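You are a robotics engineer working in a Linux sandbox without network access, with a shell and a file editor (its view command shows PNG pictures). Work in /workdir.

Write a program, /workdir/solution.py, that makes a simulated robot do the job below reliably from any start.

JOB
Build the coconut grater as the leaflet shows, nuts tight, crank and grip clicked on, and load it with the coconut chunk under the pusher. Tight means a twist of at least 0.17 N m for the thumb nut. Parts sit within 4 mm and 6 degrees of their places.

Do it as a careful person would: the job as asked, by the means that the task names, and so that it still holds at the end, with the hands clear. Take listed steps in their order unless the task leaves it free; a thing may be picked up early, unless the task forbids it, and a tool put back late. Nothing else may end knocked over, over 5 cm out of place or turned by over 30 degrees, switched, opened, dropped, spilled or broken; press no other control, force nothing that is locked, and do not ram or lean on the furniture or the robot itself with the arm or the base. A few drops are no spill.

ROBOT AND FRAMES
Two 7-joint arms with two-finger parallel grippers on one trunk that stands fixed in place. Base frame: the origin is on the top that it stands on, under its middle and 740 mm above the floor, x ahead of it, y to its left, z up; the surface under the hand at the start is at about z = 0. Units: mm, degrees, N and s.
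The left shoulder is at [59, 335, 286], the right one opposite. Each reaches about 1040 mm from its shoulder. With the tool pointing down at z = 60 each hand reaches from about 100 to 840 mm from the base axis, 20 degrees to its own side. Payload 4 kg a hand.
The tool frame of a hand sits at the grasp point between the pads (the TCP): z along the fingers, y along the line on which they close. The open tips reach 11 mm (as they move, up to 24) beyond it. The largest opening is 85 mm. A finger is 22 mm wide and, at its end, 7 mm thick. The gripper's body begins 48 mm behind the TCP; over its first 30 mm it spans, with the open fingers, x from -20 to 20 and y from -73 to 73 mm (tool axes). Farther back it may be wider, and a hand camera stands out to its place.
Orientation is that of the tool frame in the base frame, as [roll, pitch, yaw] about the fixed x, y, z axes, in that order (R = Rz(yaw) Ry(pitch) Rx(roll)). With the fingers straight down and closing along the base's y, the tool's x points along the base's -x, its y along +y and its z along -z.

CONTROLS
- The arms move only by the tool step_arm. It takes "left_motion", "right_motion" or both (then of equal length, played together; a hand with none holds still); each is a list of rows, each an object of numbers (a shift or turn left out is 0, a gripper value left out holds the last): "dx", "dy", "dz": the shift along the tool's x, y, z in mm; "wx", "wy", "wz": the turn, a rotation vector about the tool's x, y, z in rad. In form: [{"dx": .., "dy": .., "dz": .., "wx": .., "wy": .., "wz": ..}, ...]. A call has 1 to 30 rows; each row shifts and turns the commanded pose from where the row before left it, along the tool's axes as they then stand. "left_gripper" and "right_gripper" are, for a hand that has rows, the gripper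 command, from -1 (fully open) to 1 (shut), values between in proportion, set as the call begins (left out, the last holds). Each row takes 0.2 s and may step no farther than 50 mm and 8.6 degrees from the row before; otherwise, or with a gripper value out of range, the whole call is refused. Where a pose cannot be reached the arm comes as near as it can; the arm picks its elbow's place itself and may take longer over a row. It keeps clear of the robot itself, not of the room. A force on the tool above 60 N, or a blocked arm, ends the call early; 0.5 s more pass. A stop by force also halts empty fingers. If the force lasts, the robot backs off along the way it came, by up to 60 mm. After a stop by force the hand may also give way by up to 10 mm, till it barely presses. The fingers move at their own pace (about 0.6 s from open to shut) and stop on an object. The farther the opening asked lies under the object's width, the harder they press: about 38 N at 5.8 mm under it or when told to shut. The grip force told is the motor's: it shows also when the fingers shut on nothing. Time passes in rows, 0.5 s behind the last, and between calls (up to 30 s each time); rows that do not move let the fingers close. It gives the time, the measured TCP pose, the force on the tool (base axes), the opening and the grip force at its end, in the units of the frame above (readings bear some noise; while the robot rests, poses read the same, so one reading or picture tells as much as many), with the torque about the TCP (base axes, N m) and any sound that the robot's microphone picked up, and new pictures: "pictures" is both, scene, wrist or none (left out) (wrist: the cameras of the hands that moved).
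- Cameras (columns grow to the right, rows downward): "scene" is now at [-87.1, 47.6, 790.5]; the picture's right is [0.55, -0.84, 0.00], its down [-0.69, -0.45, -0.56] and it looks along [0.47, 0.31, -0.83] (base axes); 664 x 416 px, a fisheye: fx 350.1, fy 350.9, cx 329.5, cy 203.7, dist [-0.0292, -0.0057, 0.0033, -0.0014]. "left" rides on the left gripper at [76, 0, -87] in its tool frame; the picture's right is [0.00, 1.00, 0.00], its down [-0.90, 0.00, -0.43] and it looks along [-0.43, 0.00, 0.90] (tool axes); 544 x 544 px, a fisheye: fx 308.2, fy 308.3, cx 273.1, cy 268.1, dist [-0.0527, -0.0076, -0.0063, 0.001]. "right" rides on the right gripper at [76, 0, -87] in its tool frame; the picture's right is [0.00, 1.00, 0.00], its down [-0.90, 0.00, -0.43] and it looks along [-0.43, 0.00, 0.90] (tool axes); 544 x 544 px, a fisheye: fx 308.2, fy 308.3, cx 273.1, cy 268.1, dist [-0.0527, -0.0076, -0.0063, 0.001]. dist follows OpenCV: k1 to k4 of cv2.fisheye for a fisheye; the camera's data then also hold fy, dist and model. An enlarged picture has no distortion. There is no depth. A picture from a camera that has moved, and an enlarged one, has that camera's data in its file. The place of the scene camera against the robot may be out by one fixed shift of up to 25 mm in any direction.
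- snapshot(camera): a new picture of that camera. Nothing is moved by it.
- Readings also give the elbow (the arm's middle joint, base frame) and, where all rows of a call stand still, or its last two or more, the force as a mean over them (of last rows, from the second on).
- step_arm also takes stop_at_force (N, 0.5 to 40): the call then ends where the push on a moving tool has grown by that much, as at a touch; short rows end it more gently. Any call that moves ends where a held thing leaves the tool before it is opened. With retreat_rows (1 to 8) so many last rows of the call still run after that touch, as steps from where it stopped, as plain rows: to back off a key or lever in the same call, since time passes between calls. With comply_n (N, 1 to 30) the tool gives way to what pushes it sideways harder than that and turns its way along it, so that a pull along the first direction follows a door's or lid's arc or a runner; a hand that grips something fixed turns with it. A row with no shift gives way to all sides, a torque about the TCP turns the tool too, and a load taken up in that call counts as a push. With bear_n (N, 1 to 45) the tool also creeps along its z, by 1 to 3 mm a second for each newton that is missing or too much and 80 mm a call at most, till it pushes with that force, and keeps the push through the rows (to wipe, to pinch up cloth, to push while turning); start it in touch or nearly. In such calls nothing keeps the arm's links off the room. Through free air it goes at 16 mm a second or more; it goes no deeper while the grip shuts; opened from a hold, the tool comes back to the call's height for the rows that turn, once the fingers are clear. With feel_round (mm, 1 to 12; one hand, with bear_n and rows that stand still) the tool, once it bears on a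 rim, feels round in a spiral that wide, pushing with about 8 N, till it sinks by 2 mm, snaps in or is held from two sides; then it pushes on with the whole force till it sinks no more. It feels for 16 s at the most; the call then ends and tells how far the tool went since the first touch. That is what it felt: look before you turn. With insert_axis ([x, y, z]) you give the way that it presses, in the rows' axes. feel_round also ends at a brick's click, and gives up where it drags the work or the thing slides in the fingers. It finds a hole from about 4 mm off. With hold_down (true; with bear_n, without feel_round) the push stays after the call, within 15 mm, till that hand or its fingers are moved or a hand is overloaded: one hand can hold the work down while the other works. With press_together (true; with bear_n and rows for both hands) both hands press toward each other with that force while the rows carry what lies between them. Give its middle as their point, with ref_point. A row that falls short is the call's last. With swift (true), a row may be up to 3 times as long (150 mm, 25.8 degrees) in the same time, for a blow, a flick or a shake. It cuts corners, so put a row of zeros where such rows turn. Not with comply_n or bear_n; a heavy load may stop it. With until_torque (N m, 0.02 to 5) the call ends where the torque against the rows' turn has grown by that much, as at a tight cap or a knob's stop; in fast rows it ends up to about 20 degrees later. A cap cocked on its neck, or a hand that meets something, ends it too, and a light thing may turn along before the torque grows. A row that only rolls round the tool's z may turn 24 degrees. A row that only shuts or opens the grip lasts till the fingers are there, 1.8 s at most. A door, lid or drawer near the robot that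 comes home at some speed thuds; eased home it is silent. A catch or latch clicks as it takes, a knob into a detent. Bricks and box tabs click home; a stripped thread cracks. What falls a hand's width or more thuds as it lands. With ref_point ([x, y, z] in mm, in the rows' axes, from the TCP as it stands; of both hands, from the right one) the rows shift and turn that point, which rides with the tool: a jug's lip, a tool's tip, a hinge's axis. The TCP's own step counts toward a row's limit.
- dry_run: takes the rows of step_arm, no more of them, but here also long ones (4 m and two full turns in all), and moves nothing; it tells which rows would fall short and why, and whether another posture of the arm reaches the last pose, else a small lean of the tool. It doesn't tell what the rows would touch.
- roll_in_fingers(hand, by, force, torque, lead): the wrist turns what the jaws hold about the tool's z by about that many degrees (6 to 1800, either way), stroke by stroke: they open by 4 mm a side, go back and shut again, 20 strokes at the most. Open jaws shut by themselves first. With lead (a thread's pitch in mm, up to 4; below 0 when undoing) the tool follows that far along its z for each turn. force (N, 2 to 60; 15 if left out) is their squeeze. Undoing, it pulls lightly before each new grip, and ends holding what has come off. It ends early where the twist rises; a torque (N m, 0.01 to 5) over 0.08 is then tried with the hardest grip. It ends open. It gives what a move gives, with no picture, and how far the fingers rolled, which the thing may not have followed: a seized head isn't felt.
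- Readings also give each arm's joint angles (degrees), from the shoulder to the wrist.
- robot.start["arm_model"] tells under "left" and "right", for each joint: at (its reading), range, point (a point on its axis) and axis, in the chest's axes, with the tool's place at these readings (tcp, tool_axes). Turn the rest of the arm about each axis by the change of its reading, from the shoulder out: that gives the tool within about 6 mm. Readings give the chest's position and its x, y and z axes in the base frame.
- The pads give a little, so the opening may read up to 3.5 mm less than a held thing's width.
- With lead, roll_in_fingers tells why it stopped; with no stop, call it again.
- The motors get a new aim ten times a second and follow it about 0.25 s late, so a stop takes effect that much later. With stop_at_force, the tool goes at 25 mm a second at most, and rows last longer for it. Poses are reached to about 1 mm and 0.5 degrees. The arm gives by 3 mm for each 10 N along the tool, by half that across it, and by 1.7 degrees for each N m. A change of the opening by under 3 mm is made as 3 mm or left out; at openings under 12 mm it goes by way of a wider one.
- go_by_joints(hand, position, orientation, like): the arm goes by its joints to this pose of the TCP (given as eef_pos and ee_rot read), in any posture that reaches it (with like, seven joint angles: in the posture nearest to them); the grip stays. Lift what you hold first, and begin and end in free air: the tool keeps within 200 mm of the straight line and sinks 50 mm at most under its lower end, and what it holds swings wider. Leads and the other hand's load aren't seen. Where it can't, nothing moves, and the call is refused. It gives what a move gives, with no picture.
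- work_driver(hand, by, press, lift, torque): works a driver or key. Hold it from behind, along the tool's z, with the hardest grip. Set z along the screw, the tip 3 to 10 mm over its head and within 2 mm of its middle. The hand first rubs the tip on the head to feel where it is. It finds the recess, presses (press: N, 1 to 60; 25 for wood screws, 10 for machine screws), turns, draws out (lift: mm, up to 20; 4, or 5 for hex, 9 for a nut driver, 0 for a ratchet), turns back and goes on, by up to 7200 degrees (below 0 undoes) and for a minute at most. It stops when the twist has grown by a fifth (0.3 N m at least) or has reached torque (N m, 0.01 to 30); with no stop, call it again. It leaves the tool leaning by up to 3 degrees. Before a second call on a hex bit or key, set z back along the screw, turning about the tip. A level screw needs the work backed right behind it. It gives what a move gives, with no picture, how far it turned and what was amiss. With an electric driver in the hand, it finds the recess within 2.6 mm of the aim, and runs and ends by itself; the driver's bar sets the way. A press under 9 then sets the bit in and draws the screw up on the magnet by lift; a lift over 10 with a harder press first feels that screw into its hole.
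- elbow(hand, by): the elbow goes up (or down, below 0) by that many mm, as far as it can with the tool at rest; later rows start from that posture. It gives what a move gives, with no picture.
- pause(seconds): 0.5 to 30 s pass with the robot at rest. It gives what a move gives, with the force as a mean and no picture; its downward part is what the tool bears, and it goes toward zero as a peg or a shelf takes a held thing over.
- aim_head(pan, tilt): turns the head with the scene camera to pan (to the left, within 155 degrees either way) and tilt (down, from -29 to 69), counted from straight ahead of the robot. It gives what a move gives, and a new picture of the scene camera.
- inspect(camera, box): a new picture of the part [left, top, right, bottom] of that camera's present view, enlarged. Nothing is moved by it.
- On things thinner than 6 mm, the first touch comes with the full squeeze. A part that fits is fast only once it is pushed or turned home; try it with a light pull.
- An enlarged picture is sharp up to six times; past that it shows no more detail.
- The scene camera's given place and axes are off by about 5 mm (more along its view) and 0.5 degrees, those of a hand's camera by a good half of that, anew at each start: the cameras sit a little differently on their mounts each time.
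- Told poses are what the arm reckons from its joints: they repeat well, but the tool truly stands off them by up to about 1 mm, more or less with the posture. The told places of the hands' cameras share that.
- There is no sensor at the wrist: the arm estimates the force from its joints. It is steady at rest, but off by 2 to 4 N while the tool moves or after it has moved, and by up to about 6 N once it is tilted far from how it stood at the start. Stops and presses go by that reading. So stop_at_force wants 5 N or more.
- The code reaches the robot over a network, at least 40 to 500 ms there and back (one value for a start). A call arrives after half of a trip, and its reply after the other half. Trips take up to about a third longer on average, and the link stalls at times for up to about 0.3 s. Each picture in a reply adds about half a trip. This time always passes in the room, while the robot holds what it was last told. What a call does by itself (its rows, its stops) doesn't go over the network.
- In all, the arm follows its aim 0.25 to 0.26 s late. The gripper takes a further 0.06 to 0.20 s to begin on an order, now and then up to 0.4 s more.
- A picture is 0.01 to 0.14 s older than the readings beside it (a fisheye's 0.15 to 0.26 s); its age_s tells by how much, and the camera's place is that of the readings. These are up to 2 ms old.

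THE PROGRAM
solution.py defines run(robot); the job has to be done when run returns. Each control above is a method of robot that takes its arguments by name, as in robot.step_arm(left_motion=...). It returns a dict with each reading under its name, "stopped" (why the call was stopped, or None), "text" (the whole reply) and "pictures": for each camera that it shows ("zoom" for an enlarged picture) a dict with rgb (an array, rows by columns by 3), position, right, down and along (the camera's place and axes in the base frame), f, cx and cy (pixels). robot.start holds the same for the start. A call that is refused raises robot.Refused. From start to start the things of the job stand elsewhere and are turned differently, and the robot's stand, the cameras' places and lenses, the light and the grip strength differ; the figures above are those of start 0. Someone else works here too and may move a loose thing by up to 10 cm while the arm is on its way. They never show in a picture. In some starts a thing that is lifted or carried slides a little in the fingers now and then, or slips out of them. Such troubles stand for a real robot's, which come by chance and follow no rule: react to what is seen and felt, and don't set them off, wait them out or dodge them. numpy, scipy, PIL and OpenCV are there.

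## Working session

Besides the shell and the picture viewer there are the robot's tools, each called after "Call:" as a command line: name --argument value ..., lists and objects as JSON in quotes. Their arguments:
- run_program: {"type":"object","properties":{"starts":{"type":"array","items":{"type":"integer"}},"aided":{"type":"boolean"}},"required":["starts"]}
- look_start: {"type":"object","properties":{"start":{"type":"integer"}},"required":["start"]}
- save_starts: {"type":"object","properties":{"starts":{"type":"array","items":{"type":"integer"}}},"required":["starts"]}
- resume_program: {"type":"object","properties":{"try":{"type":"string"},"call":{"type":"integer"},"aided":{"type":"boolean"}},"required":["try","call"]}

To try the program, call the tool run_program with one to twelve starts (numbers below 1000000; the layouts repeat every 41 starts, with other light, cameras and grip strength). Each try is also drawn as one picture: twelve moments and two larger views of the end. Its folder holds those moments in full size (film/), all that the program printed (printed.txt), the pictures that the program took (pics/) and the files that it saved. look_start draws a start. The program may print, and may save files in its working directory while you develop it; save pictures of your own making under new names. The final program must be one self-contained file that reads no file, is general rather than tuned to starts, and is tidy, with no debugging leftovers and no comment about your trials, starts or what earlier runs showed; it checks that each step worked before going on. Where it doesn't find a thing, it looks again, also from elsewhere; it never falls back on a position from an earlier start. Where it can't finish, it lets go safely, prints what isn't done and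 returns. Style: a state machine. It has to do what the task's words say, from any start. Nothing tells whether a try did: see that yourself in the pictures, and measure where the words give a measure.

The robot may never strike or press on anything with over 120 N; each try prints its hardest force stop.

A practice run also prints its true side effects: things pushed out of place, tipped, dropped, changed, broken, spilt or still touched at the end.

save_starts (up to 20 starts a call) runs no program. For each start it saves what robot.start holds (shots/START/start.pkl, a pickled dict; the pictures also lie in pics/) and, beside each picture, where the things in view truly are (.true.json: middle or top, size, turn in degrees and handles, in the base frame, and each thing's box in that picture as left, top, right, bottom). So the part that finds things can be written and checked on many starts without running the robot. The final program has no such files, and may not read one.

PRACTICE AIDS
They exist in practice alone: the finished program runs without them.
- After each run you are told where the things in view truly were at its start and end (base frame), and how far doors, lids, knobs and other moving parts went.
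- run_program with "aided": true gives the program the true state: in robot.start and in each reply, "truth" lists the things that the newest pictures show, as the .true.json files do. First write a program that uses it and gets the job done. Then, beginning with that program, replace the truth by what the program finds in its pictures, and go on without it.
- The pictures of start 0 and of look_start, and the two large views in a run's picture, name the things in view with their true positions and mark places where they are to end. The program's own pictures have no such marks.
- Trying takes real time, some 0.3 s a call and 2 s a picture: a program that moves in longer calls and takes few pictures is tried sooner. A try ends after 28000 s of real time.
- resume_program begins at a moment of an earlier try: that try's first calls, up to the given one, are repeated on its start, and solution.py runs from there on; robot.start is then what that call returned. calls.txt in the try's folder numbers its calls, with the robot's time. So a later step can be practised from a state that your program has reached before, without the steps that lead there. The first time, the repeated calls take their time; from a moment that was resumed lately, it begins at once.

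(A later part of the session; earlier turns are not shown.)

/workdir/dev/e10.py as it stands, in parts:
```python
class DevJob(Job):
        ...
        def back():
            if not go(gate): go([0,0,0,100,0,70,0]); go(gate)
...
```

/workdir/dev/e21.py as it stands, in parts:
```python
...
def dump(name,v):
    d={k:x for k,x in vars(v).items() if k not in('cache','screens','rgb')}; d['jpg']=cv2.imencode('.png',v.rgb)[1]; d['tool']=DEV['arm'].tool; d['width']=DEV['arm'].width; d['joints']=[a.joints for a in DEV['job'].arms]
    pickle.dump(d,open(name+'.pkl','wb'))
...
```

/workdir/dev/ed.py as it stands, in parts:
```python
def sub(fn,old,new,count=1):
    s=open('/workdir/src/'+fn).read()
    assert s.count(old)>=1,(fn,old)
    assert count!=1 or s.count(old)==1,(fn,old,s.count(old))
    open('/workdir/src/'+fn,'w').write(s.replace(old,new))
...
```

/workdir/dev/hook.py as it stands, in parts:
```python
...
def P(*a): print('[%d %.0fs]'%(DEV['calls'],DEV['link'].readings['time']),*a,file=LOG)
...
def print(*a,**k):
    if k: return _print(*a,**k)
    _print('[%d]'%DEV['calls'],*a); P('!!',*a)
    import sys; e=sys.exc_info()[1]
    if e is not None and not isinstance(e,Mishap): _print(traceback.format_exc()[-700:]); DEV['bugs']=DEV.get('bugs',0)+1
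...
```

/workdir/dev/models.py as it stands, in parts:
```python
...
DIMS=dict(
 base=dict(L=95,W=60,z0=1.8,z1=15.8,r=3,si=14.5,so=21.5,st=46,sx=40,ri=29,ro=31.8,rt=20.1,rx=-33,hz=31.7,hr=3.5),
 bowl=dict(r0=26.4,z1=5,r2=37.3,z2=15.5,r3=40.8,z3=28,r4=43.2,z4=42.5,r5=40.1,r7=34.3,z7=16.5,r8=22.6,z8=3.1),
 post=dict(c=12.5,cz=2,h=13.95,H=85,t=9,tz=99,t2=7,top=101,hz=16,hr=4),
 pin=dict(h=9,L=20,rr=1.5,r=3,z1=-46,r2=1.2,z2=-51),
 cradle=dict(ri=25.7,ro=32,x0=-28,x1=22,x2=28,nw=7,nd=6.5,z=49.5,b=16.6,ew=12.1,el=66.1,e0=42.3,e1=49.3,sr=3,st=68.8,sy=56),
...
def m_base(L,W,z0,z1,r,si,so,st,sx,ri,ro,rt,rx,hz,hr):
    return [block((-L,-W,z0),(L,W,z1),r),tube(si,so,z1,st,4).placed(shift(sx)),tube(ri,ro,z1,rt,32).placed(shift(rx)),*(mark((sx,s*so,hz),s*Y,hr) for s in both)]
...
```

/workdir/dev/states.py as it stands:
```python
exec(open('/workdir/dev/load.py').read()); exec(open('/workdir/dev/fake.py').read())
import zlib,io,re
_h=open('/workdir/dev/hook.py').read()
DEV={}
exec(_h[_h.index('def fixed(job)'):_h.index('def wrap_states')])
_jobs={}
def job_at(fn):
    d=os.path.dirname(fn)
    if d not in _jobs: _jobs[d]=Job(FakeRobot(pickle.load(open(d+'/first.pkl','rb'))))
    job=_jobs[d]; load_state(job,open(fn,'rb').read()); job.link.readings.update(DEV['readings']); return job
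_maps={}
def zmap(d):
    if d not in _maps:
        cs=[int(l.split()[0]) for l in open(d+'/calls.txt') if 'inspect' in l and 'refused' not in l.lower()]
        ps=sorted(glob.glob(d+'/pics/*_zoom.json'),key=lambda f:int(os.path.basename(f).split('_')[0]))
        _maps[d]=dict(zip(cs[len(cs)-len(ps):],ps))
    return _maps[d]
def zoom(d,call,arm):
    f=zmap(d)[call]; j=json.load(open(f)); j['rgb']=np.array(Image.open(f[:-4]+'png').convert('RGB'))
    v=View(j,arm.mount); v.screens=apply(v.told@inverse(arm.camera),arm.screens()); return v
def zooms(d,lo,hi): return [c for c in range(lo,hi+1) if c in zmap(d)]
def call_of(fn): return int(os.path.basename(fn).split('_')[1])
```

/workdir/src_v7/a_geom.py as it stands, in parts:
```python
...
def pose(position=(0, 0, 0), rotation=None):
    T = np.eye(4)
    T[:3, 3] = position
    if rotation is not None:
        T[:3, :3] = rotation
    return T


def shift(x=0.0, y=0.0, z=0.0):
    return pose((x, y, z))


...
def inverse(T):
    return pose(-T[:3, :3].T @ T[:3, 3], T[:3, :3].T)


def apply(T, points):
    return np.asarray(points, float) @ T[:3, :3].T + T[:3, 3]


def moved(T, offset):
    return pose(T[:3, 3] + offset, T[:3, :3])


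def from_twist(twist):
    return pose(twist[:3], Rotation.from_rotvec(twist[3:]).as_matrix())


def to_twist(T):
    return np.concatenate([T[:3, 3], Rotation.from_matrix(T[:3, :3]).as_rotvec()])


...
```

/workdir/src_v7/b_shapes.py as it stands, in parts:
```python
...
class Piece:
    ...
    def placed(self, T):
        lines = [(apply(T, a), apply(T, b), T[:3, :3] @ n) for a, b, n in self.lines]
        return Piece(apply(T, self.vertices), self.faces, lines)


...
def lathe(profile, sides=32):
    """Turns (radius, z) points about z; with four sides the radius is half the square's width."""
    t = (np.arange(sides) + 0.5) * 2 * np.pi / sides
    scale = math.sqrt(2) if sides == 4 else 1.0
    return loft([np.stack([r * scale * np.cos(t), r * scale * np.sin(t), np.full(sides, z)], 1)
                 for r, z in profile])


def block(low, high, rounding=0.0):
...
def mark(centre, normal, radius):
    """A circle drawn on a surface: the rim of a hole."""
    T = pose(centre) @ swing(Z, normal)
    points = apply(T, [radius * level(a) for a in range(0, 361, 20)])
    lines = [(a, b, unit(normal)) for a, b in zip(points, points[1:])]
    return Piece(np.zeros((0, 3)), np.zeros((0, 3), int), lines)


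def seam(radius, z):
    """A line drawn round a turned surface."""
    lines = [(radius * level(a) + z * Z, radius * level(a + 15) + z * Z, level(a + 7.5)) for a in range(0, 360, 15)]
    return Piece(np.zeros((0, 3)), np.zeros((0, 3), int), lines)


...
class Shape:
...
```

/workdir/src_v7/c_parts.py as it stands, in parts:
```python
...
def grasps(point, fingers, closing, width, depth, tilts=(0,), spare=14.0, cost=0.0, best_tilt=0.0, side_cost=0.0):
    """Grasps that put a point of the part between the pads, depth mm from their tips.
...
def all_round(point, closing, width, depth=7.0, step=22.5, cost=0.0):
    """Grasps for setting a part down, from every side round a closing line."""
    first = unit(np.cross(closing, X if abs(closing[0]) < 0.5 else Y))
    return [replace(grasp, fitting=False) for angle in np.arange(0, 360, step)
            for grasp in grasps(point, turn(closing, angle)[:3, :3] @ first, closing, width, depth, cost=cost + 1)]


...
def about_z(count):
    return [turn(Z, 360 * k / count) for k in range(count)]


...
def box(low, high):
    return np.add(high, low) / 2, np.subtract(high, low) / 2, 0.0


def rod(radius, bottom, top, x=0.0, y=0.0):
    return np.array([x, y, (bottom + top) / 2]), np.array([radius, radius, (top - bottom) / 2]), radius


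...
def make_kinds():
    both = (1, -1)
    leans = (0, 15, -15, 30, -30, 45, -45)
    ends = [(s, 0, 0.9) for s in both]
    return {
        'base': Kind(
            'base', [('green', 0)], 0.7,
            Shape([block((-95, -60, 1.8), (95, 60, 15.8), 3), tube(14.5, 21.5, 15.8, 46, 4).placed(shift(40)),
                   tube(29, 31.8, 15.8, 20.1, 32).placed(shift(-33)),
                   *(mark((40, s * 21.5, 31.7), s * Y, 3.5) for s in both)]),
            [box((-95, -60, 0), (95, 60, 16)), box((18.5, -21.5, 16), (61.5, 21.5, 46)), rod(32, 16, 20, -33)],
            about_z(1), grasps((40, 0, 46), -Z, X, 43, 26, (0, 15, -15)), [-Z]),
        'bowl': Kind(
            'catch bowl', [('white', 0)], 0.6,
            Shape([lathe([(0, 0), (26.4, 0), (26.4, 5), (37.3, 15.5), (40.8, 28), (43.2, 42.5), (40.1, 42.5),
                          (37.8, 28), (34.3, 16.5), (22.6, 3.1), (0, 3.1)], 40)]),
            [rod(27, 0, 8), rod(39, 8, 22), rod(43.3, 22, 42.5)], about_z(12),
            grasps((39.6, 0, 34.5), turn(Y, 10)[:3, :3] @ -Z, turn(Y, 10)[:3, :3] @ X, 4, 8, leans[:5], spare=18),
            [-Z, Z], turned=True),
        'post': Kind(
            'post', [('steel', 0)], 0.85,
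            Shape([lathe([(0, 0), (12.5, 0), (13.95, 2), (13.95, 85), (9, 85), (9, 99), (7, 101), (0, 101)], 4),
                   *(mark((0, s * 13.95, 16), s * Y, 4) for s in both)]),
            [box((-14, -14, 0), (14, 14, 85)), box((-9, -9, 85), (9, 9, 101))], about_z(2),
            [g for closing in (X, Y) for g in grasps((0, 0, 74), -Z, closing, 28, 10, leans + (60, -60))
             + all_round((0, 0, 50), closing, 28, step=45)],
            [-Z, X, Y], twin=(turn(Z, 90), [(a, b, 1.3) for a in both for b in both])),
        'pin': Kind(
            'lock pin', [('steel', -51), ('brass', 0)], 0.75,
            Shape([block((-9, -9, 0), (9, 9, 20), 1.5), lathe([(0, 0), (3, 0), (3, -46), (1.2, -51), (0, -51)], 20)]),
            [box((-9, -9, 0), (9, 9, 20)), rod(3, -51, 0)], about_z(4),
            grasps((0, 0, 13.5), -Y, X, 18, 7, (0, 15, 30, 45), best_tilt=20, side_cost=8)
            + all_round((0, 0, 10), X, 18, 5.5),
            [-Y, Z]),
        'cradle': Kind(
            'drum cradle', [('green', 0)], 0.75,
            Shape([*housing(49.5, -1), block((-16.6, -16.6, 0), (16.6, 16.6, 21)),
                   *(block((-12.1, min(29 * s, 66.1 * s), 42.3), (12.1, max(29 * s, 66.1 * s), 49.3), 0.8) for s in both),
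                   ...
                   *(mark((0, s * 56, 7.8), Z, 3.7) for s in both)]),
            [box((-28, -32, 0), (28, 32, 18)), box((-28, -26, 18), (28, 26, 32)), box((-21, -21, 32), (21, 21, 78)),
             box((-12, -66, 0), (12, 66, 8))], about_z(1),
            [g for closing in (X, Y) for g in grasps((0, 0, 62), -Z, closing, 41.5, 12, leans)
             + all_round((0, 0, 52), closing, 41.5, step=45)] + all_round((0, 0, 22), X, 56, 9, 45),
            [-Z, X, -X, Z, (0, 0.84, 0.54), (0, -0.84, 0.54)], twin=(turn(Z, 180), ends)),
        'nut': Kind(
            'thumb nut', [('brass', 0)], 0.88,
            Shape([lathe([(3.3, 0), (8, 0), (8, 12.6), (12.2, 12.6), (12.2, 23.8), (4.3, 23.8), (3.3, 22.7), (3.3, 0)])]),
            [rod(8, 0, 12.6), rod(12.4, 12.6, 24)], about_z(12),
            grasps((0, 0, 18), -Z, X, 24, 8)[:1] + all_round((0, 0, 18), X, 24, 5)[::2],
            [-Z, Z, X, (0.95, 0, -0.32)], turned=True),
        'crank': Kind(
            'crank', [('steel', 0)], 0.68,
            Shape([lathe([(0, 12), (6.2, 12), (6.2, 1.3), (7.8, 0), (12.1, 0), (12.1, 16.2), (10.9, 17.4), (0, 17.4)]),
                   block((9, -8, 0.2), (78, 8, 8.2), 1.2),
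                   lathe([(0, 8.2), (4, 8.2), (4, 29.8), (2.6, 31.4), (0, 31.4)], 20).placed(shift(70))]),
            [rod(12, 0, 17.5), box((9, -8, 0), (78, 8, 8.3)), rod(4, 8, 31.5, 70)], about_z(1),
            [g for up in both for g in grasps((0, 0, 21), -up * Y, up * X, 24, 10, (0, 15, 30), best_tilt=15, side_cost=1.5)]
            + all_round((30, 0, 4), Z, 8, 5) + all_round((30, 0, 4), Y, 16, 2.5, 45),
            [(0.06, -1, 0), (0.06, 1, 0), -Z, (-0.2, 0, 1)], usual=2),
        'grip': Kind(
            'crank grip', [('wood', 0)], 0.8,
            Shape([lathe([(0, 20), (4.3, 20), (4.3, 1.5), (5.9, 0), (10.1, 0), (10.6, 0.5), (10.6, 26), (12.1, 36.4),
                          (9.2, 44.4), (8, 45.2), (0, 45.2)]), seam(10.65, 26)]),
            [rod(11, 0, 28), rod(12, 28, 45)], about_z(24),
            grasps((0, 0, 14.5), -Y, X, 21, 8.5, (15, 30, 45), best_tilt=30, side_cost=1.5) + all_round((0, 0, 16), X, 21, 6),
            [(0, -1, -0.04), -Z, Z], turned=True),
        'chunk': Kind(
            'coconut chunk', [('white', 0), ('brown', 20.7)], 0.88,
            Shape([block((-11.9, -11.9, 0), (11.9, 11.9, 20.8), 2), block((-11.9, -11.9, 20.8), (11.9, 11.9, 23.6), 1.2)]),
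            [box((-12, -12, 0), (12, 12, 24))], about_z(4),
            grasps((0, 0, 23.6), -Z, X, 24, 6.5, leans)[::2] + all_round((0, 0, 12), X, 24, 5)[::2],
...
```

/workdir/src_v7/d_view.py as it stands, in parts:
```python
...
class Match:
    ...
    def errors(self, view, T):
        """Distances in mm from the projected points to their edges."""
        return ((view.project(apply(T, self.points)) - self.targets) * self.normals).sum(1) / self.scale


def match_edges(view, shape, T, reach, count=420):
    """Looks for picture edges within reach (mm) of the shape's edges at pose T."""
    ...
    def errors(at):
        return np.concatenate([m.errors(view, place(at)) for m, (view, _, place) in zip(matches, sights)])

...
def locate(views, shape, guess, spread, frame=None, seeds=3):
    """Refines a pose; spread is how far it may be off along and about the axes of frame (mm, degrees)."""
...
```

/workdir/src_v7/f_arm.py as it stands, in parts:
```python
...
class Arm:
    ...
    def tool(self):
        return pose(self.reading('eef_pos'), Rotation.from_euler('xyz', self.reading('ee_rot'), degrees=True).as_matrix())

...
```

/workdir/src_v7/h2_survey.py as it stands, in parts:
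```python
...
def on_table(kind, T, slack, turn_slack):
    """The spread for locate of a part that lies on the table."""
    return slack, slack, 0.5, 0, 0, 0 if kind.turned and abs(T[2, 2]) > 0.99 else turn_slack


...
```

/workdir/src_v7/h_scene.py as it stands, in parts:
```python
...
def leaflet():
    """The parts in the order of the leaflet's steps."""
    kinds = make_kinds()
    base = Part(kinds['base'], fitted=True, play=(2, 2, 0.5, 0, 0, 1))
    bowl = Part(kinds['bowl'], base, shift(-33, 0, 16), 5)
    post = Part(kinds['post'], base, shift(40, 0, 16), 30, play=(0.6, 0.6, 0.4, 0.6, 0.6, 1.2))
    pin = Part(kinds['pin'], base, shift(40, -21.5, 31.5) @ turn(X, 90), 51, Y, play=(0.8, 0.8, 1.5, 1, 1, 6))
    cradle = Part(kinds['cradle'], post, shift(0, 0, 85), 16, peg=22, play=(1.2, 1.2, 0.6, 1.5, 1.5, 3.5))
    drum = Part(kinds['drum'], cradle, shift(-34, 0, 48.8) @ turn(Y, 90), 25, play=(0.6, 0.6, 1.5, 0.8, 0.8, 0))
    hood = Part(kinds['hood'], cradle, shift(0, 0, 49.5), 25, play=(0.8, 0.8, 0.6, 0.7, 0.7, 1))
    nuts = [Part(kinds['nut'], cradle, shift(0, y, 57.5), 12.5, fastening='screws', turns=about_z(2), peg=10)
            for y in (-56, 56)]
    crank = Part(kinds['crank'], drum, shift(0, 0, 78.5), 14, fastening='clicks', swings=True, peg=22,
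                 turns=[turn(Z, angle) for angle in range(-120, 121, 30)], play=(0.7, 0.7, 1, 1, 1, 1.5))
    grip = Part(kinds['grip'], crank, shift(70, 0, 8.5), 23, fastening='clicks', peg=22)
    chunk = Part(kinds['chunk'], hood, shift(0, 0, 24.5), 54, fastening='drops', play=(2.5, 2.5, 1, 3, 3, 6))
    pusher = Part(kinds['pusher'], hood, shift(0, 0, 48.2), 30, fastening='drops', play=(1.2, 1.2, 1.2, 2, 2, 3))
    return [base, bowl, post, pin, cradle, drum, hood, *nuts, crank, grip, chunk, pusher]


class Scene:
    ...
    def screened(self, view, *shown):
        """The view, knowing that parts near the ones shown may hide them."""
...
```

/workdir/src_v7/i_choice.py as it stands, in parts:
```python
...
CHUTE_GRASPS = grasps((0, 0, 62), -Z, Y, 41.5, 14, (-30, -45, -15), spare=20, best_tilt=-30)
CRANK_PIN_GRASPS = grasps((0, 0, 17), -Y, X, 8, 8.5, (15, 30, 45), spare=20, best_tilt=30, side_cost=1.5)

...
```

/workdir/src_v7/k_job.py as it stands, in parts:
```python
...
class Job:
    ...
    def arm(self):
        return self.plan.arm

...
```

```bash
cd /workdir && for s in 2 3 5 6 10 11 13 14 15 16 22; do echo "== $s"; awk '/ALIGN lock pin/{p=1} /RELEASE|RECOVER/{if(p)print; p=0} p' runs/045_start$s/log.txt | grep -E "ALIGN|locate pin|locate base|lag|!!" | sed -e 's/  */ /g' -e 's/d\[[^]]*\] r\[[^]]*\] //' -e 's/^\[\([0-9]*\) [0-9]*s\]/\1/' | tr '\n' '|' | sed -e 's/locate //g' -e 's/ #[0-9]*//g' -e 's/|\([0-9]* ALIGN\)/\n\1/g' -e 's/|[0-9]* /|/g'; echo; done
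```

```text
== 2
149 ALIGN lock pin right 5.5 [0.24, 0.01, -0.97]|pin 0.85 err[ 7.7 -1. 1.1] y-91.0 t1|base 0.74 err[ 1.7 -2.9 1. ] y-92.0 t0|base 0.72 err[ 1.7 -2.9 1. ] y-92.0 t0|lag [ 0. 0.2 -0.5] 0.1 0.4 deg|base 0.67 err[ 3.8 -2.3 1.2] y-92.0 t0|lag [0. 1.1 1. ] -2.7 0.4 deg|
== 3
156 ALIGN lock pin right 2.5 [0.0, -0.0, -1.0]|pin 0.92 err[ 1.1 1.3 -0.4] y-90.0 t0|base 0.63 err[ 3.1 0.2 -0.3] y-90.0 t0|base 0.62 err[ 3. 0.2 -0.3] y-90.0 t0|lag [-0. -0.8 0.3] 0.1 0.5 deg|base 0.75 err[ 1.5 0.9 -0.3] y-90.0 t0|lag [0. 1.1 0.3] -7.5 0.5 deg|lag [ 0. 0.2 -0.1] -4.1 0.4 deg|
== 5
150 ALIGN lock pin right 1.8 [0.26, -0.0, -0.97]|pin 0.93 err[3.3 0.7 1.1] y-90.0 t3|base 0.76 err[0.3 0.4 0.5] y-90.0 t0|base 0.75 err[0.2 0.4 0.4] y-90.0 t0|lag [-0. -0.4 -0. ] -0.2 0.4 deg|base 0.76 err[-0.2 0.9 0.5] y-90.0 t0|lag [0. 0.1 0.5] -49.0 0.4 deg|!! insert: the lock pin stopped 45 mm short of its seat
163 ALIGN lock pin right 2.4 [0.31, 0.01, -0.95]|pin 0.97 err[3.4 0.8 0.4] y-90.0 t0|base 0.73 err[-0.2 0.6 0.3] y-90.0 t0|base 0.72 err[-0.2 0.7 0.3] y-90.0 t0|lag [-0. -0.6 -0.1] -0.4 0.5 deg|base 0.76 err[0.1 1.4 0.4] y-90.0 t0|lag [ 0. -0. 1.4] -2.7 0.4 deg|
== 6
227 ALIGN lock pin right 2.1 [0.26, 0.01, -0.97]|pin 0.91 err[2.8 0.4 0.6] y127.0 t90|base 0.70 err[ 0.8 -0.2 0.4] y-87.0 t0|base 0.75 err[0.7 0. 0.5] y-87.0 t0|lag [ 0. -0.5 0. ] -0.1 0.4 deg|base 0.74 err[0.7 1.2 0.6] y-87.0 t0|lag [-0. 0.3 1. ] -3.7 0.4 deg|
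== 10
150 ALIGN lock pin right 2.4 [0.24, 0.05, -0.97]|pin 0.90 err[ 1.6 1.7 -0.4] y-79.0 t0|base 0.65 err[-0.9 0.6 -0.8] y-79.0 t0|base 0.65 err[-1.1 0.5 -0.8] y-79.0 t0|lag [ 0.2 -0.9 -0.8] 0.2 0.3 deg|base 0.72 err[-1.6 2.6 -0.6] y-79.0 t0|lag [ 0.1 -0.3 -0.9] -52.7 0.4 deg|!! insert: the lock pin stopped 49 mm short of its seat
161 ALIGN lock pin right 2.2 [0.25, 0.05, -0.97]|pin 0.86 err[ 1. 1.9 -0.3] y-79.0 t0|base 0.70 err[-1.2 0.7 -0.7] y-79.0 t0|base 0.67 err[-1.1 0.8 -0.7] y-79.0 t0|lag [-0.1 0.4 0.3] -0.5 0.3 deg|base 0.71 err[-1.3 2.7 -0.5] y-79.0 t0|lag [-0.3 1.5 1.6] -4.0 0.2 deg|lag [-0. 0.1 0.1] -0.5 0.1 deg|
== 11
168 ALIGN lock pin right 3.9 [0.0, -0.0, -1.0]|pin 0.94 err[ 2.4 -0.2 0.8] y-90.0 t0|base 0.57 err[-0.1 -0.3 -0.3] y-90.0 t0|base 0.57 err[-0.3 -0.2 -0.3] y-90.0 t0|lag [-0. -0.1 -0.1] 0.3 0.2 deg|base 0.70 err[ 0.3 0.6 -0.2] y-90.0 t0|lag [0. 0.4 1.4] -3.1 0.4 deg|
== 13
132 ALIGN lock pin right 2.0 [0.27, 0.0, -0.96]|pin 0.93 err[ 1.6 2.4 -0.3] y-91.0 t1|base 0.61 err[-0.5 2.7 0.1] y-91.0 t0|base 0.64 err[-0.4 2.9 0.1] y-91.0 t0|lag [-0. -0.3 0.5] 0.0 0.3 deg|base 0.73 err[-1.1 1.9 -0. ] y-91.0 t0|lag [-0. -0. 1.] -3.9 0.4 deg|
== 14
199 ALIGN lock pin left 1.8 [0.16, 0.23, -0.96]|pin 0.89 err[ 0.1 0.5 -0.2] y-35.0 t1|base 0.90 err[ 1.9 3.1 -1.9] y-35.0 t0|base 0.90 err[ 1.8 3.1 -1.9] y-35.0 t0|lag [ 0.6 -0.4 -0.3] 1.2 0.1 deg|base 0.73 err[ 2. 4.3 -1.6] y-35.0 t0|lag [ 0.7 -0.5 0.3] -58.4 0.3 deg|!! insert: the lock pin stopped 54 mm short of its seat
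212 ALIGN lock pin left 1.2 [0.18, 0.25, -0.95]|pin 0.91 err[ 0. 0.6 -0.3] y-35.0 t1|base 0.91 err[ 2. 3.3 -1.4] y-35.0 t0|base 0.89 err[ 1.9 3.2 -1.4] y-35.0 t0|lag [ 0.2 -0.1 0.7] 0.1 0.3 deg|base 0.72 err[ 1.9 4. -1.3] y-35.0 t0|lag [ 0.6 -0.4 2. ] -9.9 0.3 deg|!! insert: the lock pin stopped 6 mm short of its seat
225 ALIGN lock pin left 1.7 [0.17, 0.24, -0.96]|pin 0.75 err[0.1 1. 1.5] y-36.0 t4|base 0.90 err[ 1.9 3.5 -1.3] y-35.0 t0|base 0.91 err[ 1.9 3.4 -1.3] y-35.0 t0|lag [ 0.7 -0.5 0.3] -0.5 0.5 deg|base 0.74 err[ 2.1 4.1 -1.2] y-35.0 t0|lag [ 0.8 -0.6 0.1] -58.7 0.4 deg|!! insert: the lock pin stopped 55 mm short of its seat
235 ALIGN lock pin left 1.5 [0.21, 0.29, -0.93]|pin 0.93 err[-0.3 0.3 0.4] y-35.0 t0|base 0.90 err[ 1.9 3.5 -1.2] y-35.0 t0|base 0.92 err[ 1.8 3.5 -1.2] y-35.0 t0|lag [ 0.1 -0. -0. ] 0.8 0.1 deg|base 0.72 err[ 2. 4. -1.2] y-35.0 t0|lag [ 0.1 -0.1 0.1] -58.7 0.2 deg|!! insert: the lock pin stopped 55 mm short of its seat
267 ALIGN lock pin left 3.1 [0.02, 0.02, -1.0]|pin 0.91 err[ 0.8 1.9 -1.7] y-35.0 t5|base 0.69 err[ 0.1 0.7 -1.4] y-35.0 t0|base 0.68 err[ 0.2 0.6 -1.4] y-35.0 t0|lag [-0.9 0.6 -2.4] -0.7 0.6 deg|base 0.82 err[-0.3 0. -1.4] y-35.0 t0|lag [-0.9 0.6 -3. ] -52.2 0.9 deg|!! insert: the lock pin stopped 48 mm short of its seat
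302 ALIGN lock pin right 4.2 [0.15, 0.2, -0.97]|pin 0.84 err[ 1.8 1.3 -0.4] y-35.0 t1|base 0.79 err[ 2.9 2.7 -1.1] y-35.0 t0|base 0.77 err[ 2.8 2.8 -1.1] y-35.0 t0|lag [-0.6 0.4 -0.1] -0.3 0.4 deg|base 0.57 err[ 3. 3.2 -1. ] y-35.0 t0|lag [-0.2 0.1 1.1] -8.5 0.4 deg|lag [ 0. -0. 0.] -4.8 0.3 deg|
== 15
159 ALIGN lock pin right 2.0 [0.0, 0.0, -1.0]|pin 0.92 err[ 3.5 -0.7 0.7] y-86.0 t0|base 0.75 err[ 1. -0.1 0.1] y-86.0 t0|base 0.80 err[ 1.3 -0.1 0.1] y-86.0 t0|lag [ 0. -0.7 -0.4] -0.3 0.3 deg|base 0.75 err[0.9 0.3 0.2] y-86.0 t0|lag [ 0.1 -0.9 -0.9] -52.4 0.8 deg|!! insert: the lock pin stopped 48 mm short of its seat
172 ALIGN lock pin right 1.2 [-0.0, -0.0, -1.0]|pin 0.92 err[ 4.7 0. -0.7] y-86.0 t2|base 0.78 err[3.2 0.1 0.2] y-86.0 t0|base 0.80 err[3.2 0.2 0.2] y-86.0 t0|lag [-0. 0.3 0.7] 0.2 0.4 deg|base 0.82 err[1. 0.2 0.2] y-86.0 t0|lag [-0. 0.1 0.5] -4.5 0.5 deg|lag [ 0. -0.2 -0.3] -1.3 0.6 deg|
== 16

== 22
185 ALIGN lock pin right 2.6 [0.24, -0.07, -0.97]|pin 0.88 err[-0.4 0.3 -0.9] y-106.0 t0|base 0.72 err[-2.6 1.9 -1.3] y-105.0 t0|base 0.69 err[-2.6 1.9 -1.3] y-105.0 t0|lag [-0. -0.1 0.4] -0.2 0.1 deg|base 0.75 err[-3. 1.9 -1.3] y-105.0 t0|lag [-0. -0. 1.2] -3.9 0.2 deg|
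```

```bash
cd /workdir && exec 2>&1; python3 - <<'E'
exec(open('/workdir/dev/ed.py').read())
sub('c_parts.py',"""            Shape([lathe([(0, 12), (6.2, 12), (6.2, 1.3), (7.8, 0), (12.1, 0), (12.1, 16.2), (10.9, 17.4), (0, 17.4)]),
                   block((9, -8, 0.2), (78, 8, 8.2), 1.2),
                   lathe([(0, 8.2), (4, 8.2), (4, 29.8), (2.6, 31.4), (0, 31.4)], 20).placed(shift(70))]),
            [rod(12, 0, 17.5), box((9, -8, 0), (78, 8, 8.3)), rod(4, 8, 31.5, 70)], about_z(1),""",
"""            Shape([lathe([(0, 12), (6.2, 12), (6.2, 1.3), (7.8, 0), (11.95, 0), (11.95, 17.3), (11.5, 17.7), (0, 17.7)]),
                   seam(12, 14.4), block((9, -7.5, 0), (78, 7.5, 9), 1.1),
                   lathe([(0, 9), (3.5, 9), (3.5, 29.4), (2.5, 31.4), (0, 31.4)], 20).placed(shift(69))]),
            [rod(12, 0, 17.7), box((9, -7.5, 0), (78, 7.5, 9)), rod(3.5, 9, 31.5, 69)], about_z(1),""")
sub('c_parts.py',"all_round((30, 0, 4), Z, 8, 5) + all_round((30, 0, 4), Y, 16, 2.5, 45)","all_round((30, 0, 4.5), Z, 9, 5) + all_round((30, 0, 4.5), Y, 15, 3, 45)")
sub('c_parts.py',"Shape([block((-9, -9, 0), (9, 9, 20), 1.5), lathe([(0, 0), (3, 0), (3, -46), (1.2, -51), (0, -51)], 20)])","Shape([block((-8.85, -8.85, 0), (8.85, 8.85, 20)), lathe([(0, 0), (2.75, 0), (2.75, -47.6), (1.3, -51.3), (0, -51.3)], 20)])")
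sub('c_parts.py',"mark((40, s * 21.5, 31.7), s * Y, 3.5)","mark((40, s * 21.5, 32), s * Y, 3.5)")
sub('c_parts.py',"[(0, 0), (26.4, 0), (26.4, 5), (37.3, 15.5), (40.8, 28), (43.2, 42.5), (40.1, 42.5),","[(0, 0), (26.4, 0), (26.4, 5), (37.3, 15.5), (40.8, 28), (43.2, 42.5), (40.1, 42.5),")
sub('c_parts.py',"(8, 12.6), (12.2, 12.6), (12.2, 23.8), (4.3, 23.8)","(8, 12.8), (12.4, 12.8), (12.4, 23.7), (4.3, 23.7)")
sub('c_parts.py',"""(10.6, 26), (12.1, 36.4),
                          (9.2, 44.4), (8, 45.2), (0, 45.2)]), seam(10.65, 26)])""","""(10.6, 25.7), (12.1, 36.2),
                          (9.5, 43.8), (8.3, 45.1), (0, 45.1)]), seam(10.65, 25.7)])""")
sub('h_scene.py',"shift(40, -21.5, 31.5)","shift(40, -21.5, 32)")
sub('h_scene.py',"shift(70, 0, 8.5), 23","shift(69, 0, 9.2), 22.5")
sub('h_scene.py',"shift(-34, 0, 48.8)","shift(-34, 0, 49.3)")
sub('i_choice.py',"grasps((0, 0, 17), -Y, X, 8, 8.5,","grasps((0, 0, 16.5), -Y, X, 7.5, 8.5,")
E
cat > dev/t37.py <<'E'
# truth-based camera mount per start and arm
exec(open('/workdir/dev/states.py').read())
K=make_kinds()
def true_pose(kind,T,truth):
    name=kind.label.split()[-1]; ts=[t for t in truth if t['name'].endswith(name) and 'top' not in t['name'] and 'mill' not in t['name']]
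    if not ts: return None
    mid=apply(T,kind.shape.middle); t=min(ts,key=lambda t:np.linalg.norm(t['centre']-mid))
    if np.linalg.norm(t['centre']-mid)>7: return None
    d=t['centre']-mid; d[2]=-apply(T,kind.shape.corners)[:,2].min()+kind.shape.low[2]*(kind.label=='base')
    return moved(T,d)
out={}
for s in sys.argv[1:]:
    d=f'runs/045_start{s}'; data={'left':[],'right':[]}; mounts={}
    fs=sorted(glob.glob(d+'/state_*.pkl'))
    for fn in fs:
        st=fn[:-4].split('_',3)[-1]
        if st not in('GRASP','ALIGN'): continue
        job=job_at(fn); c=call_of(fn); arm=job.arm; mounts[arm.side]=arm.mount; p=job.part
        if st=='ALIGN':
            if job.helper: continue
            p=job.scene.base; zs=zooms(d,c+2,c+2); job.part.pose=arm.tool@job.part.held
        else: zs=zooms(d,c+1,c+4)
        if p.kind.label in('crank','crank grip','catch bowl'): continue
        nxt=next(f for f in fs if call_of(f)>c+1); views=[job.scene.screened(zoom(d,z,arm),p) for z in zs]; kind=K[next(k for k in K if K[k].label==p.kind.label)]; P0=p.pose
        tr=DEV['readings'].get('truth',[])
        for v in views:
            T,sc=locate([v],kind.shape,P0,on_table(kind,P0,3,4))
            Tt=true_pose(kind,T,tr)
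            if sc>0.55 and Tt is not None: data[arm.side].append([v,kind,T,Tt])
    for side,items in data.items():
        if len(items)<4: continue
        M=mounts[side].copy(); n=len(items)
        for it in items: it.append(np.zeros(6))
        for reach in (1.5,1.2,1,1):
            H=np.diag(1/np.array([4,4,4,.012,.012,.012])**2); g=H@to_twist(M); back=[]
            for it in items:
                v,kind,T,Tt,_=it; v.pose=v.told@M; m=match_edges(v,kind.shape,T,reach); e=m.errors(v,T); c=pose(apply(T,kind.shape.middle)); P=v.pose
                E=np.diag([.01]*3+[1e-4]*3)
                Jp=np.stack([(m.errors(v,c@from_twist(tw)@inverse(c)@T)-e)/tw.sum() for tw in E],1); Jm=[]
                for tw in E: v.pose=P@from_twist(tw); Jm.append((m.errors(v,T)-e)/tw.sum())
                v.pose=P; Jm=np.stack(Jm,1); w=m.weights/(1+(e/(0.35*reach))**2)**2/0.3**2*0.15
                pr=np.diag(1/np.array([.7,.7,.6,.004,.004,.05])**2); cur=np.concatenate([apply(T,kind.shape.middle)-apply(Tt,kind.shape.middle),Rotation.from_matrix(T[:3,:3]@Tt[:3,:3].T).as_rotvec()])
                A=Jp.T@(Jp*w[:,None])+pr; B=Jp.T@(Jm*w[:,None]); gp=Jp.T@(w*e)+pr@cur
                H=H+Jm.T@(Jm*w[:,None])-B.T@np.linalg.solve(A,B); g=g+Jm.T@(w*e)-B.T@np.linalg.solve(A,gp); back.append((A,B,gp,c)); it[4]=cur
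            x=-np.linalg.solve(H,g); M=M@from_twist(x)
            for it,(A,B,gp,c) in zip(items,back): it[2]=c@from_twist(-np.linalg.solve(A,gp+B@x))@inverse(c)@it[2]
        f=lambda M:'%s %s'%(to_twist(M)[:3].round(1),np.degrees(to_twist(M)[3:]).round(2))
        print(s,side,n,'pads',f(mounts[side]),'truth',f(M),'sd',np.sqrt(np.diag(np.linalg.inv(H)))[:3].round(1),'res',np.array([it[4][:3] for it in items]).std(0).round(1),flush=True)
        out[s,side]=M
pickle.dump(out,open('/tmp/mounts_%s.pkl'%sys.argv[1],'wb'))
E
export OMP_NUM_THREADS=1; python3 dev/t37.py 3 5 6 8 10 & python3 dev/t37.py 11 13 14 15 22; wait
```

```text
3 left 4 pads [-0.2 -0.5  0.3] [ 0.04 -0.01 -0.  ] truth [ 0.  -1.1 -0.8] [ 0.32 -0.21 -0.07] sd [0.8 0.7 0.4] res [0.2 0.2 0.2]
3 right 24 pads [-0.8  1.1  1.1] [0.01 0.09 0.15] truth [-1.1  1.3  0.3] [0.18 0.03 0.15] sd [0.4 0.3 0.2] res [0.4 0.4 0.4]
11 left 27 pads [0.7 0.3 0.5] [ 0.01 -0.03 -0.07] truth [ 0.2 -0.3 -0.6] [-0.    0.05 -0.04] sd [0.4 0.3 0.2] res [0.5 0.5 0.3]
11 right 6 pads [-0.6  3.4  3.9] [-0.06 -0.06 -0.08] truth [0.7 1.3 3.8] [-0.6  -0.32 -0.25] sd [1.  0.6 0.4] res [0.2 0.3 0.2]
5 left 16 pads [ 2.4 -0.5  1.3] [0.04 0.03 0.01] truth [ 1.6 -1.   0.6] [ 0.16  0.05 -0.11] sd [0.6 0.4 0.2] res [0.6 0.2 0.3]
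5 right 10 pads [1.  0.7 2.8] [0.02 0.1  0.13] truth [ 0.8 -1.4  3.2] [-0.5   0.07  0.34] sd [0.6 0.5 0.3] res [0.4 0.6 0.5]
13 left 26 pads [-0.4  0.1  4.6] [ 0.02 -0.02 -0.04] truth [-0.9 -0.9  4.2] [-0.38 -0.09 -0.06] sd [0.5 0.3 0.2] res [0.4 0.4 0.3]
13 right 9 pads [2.  3.2 0.9] [-0.04  0.08 -0.01] truth [ 0.5  2.9 -0.7] [-0.09  0.25  0.3 ] sd [0.6 0.5 0.3] res [0.5 0.7 0.3]
6 left 22 pads [-0.1 -1.   2.1] [0.05 0.01 0.  ] truth [-0.5 -1.6  1.6] [ 0.05 -0.04  0.01] sd [0.4 0.3 0.2] res [0.6 0.3 0.4]
6 right 8 pads [0.1 0.4 4. ] [0.04 0.02 0.02] truth [-1.9 -3.3  2.8] [-0.47  0.23 -0.57] sd [1.  0.6 0.4] res [0.3 0.5 0.3]
14 left 22 pads [-1.1  0.6 -4. ] [-0.07 -0.   -0.03] truth [-1.3 -0.5 -7.2] [-0.21  0.13  0.09] sd [0.5 0.3 0.2] res [0.4 0.6 0.3]
14 right 21 pads [ 0.5 -1.2 -2.1] [0.02 0.03 0.01] truth [ 0.  -0.5 -3.6] [ 0.57 -0.06 -0.05] sd [0.4 0.3 0.2] res [0.7 0.6 0.3]
8 left 19 pads [-0.9 -0.2 -3.4] [-0.02 -0.01  0.01] truth [-1.1 -0.5 -5.2] [-0.05 -0.12  0.14] sd [0.5 0.3 0.2] res [0.2 0.3 0.2]
8 right 9 pads [-0.9  0.1  2.7] [0.03 0.08 0.14] truth [-0.9 -1.3  2.3] [-0.04  0.17 -0.01] sd [0.6 0.5 0.3] res [0.5 0.5 0.5]
15 left 16 pads [-0.1  0.2  4.4] [0.04 0.03 0.09] truth [-0.5 -0.4  3.6] [-0.12  0.01  0.25] sd [0.5 0.4 0.2] res [0.5 0.3 0.3]
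15 right 15 pads [-0.6 -0.   6.6] [0.07 0.02 0.08] truth [-1.2 -1.4  6.8] [-0.03 -0.05 -0.12] sd [0.4 0.4 0.2] res [0.4 0.6 0.3]
10 left 19 pads [-3.2 -2.  -2.3] [ 0.04 -0.02  0.14] truth [-2.9 -1.9 -3.4] [0.01 0.03 0.3 ] sd [0.4 0.3 0.2] res [0.5 0.7 0.3]
10 right 8 pads [ 2.4 -0.7  0.1] [0.03 0.08 0.02] truth [ 1.6 -2.7 -0.7] [-0.36  0.04  0.21] sd [1.1 0.6 0.3] res [0.7 0.6 0.7]
22 left 15 pads [-0.9  3.3 -3.5] [-0.08  0.01  0.05] truth [-1.1  2.7 -5.2] [-0.02  0.03 -0.09] sd [0.5 0.4 0.3] res [0.4 0.4 0.3]
22 right 14 pads [ 3.3 -3.   1.1] [0.07 0.12 0.  ] truth [ 3.4 -2.3 -0.2] [ 0.08 -0.06 -0.14] sd [0.5 0.4 0.2] res [0.6 0.7 0.5]
```

```bash
cd /workdir && cat >> dev/models.py <<'E'
DIMS['base2']=dict(DIMS['base']); DIMS['base2'].update(z0=2,z1=16,hz=32)
def m_base2(**D):
    p=m_base(**D); p[0].lines=[]; return p
DIMS['bowl2']=dict(r0=26.4,z1=5,r1=32.5,z2=9.5,r2=37.3,z3=16.5,r3=40.5,z4=27,r4=43.1,top=42.7,r5=40,r8=22.5,z8=3.1)
def m_bowl2(r0,z1,r1,z2,r2,z3,r3,z4,r4,top,r5,r8,z8):
    return [lathe([(0,0),(r0,0),(r0,z1),(r1,z2),(r2,z3),(r3,z4),(r4,top),(r5,top),(r3-3,z4),(r2-3,z3+1),(r1-2,z2+2),(r8,z8),(0,z8)],40)]
E
cp /tmp/views_base.pkl /tmp/views_base2.pkl; cp /tmp/views_bowl.pkl /tmp/views_bowl2.pkl; export OMP_NUM_THREADS=1; python3 dev/t36.py base2 & python3 dev/t36.py bowl2; wait
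```

```text
base2 {'L': 95.1, 'W': 60.1, 'z0': 0.7, 'z1': 16.4, 'r': 4.2, 'si': 14.6, 'so': 21.5, 'st': 46.1, 'sx': 40.1, 'ri': 29.1, 'ro': 31.8, 'rt': 20.0, 'rx': -33.0, 'hz': 32.4, 'hr': 3.5} score 0.74 -> 0.85 low z -1.36
bowl2 {'r0': 26.4, 'z1': 5.0, 'r1': 32.6, 'z2': 9.5, 'r2': 39.0, 'z3': 20.0, 'r3': 39.7, 'z4': 22.6, 'r4': 43.1, 'top': 42.7, 'r5': 40.0, 'r8': 22.4, 'z8': 4.8} score 0.62 -> 0.70 low z -0.82
```

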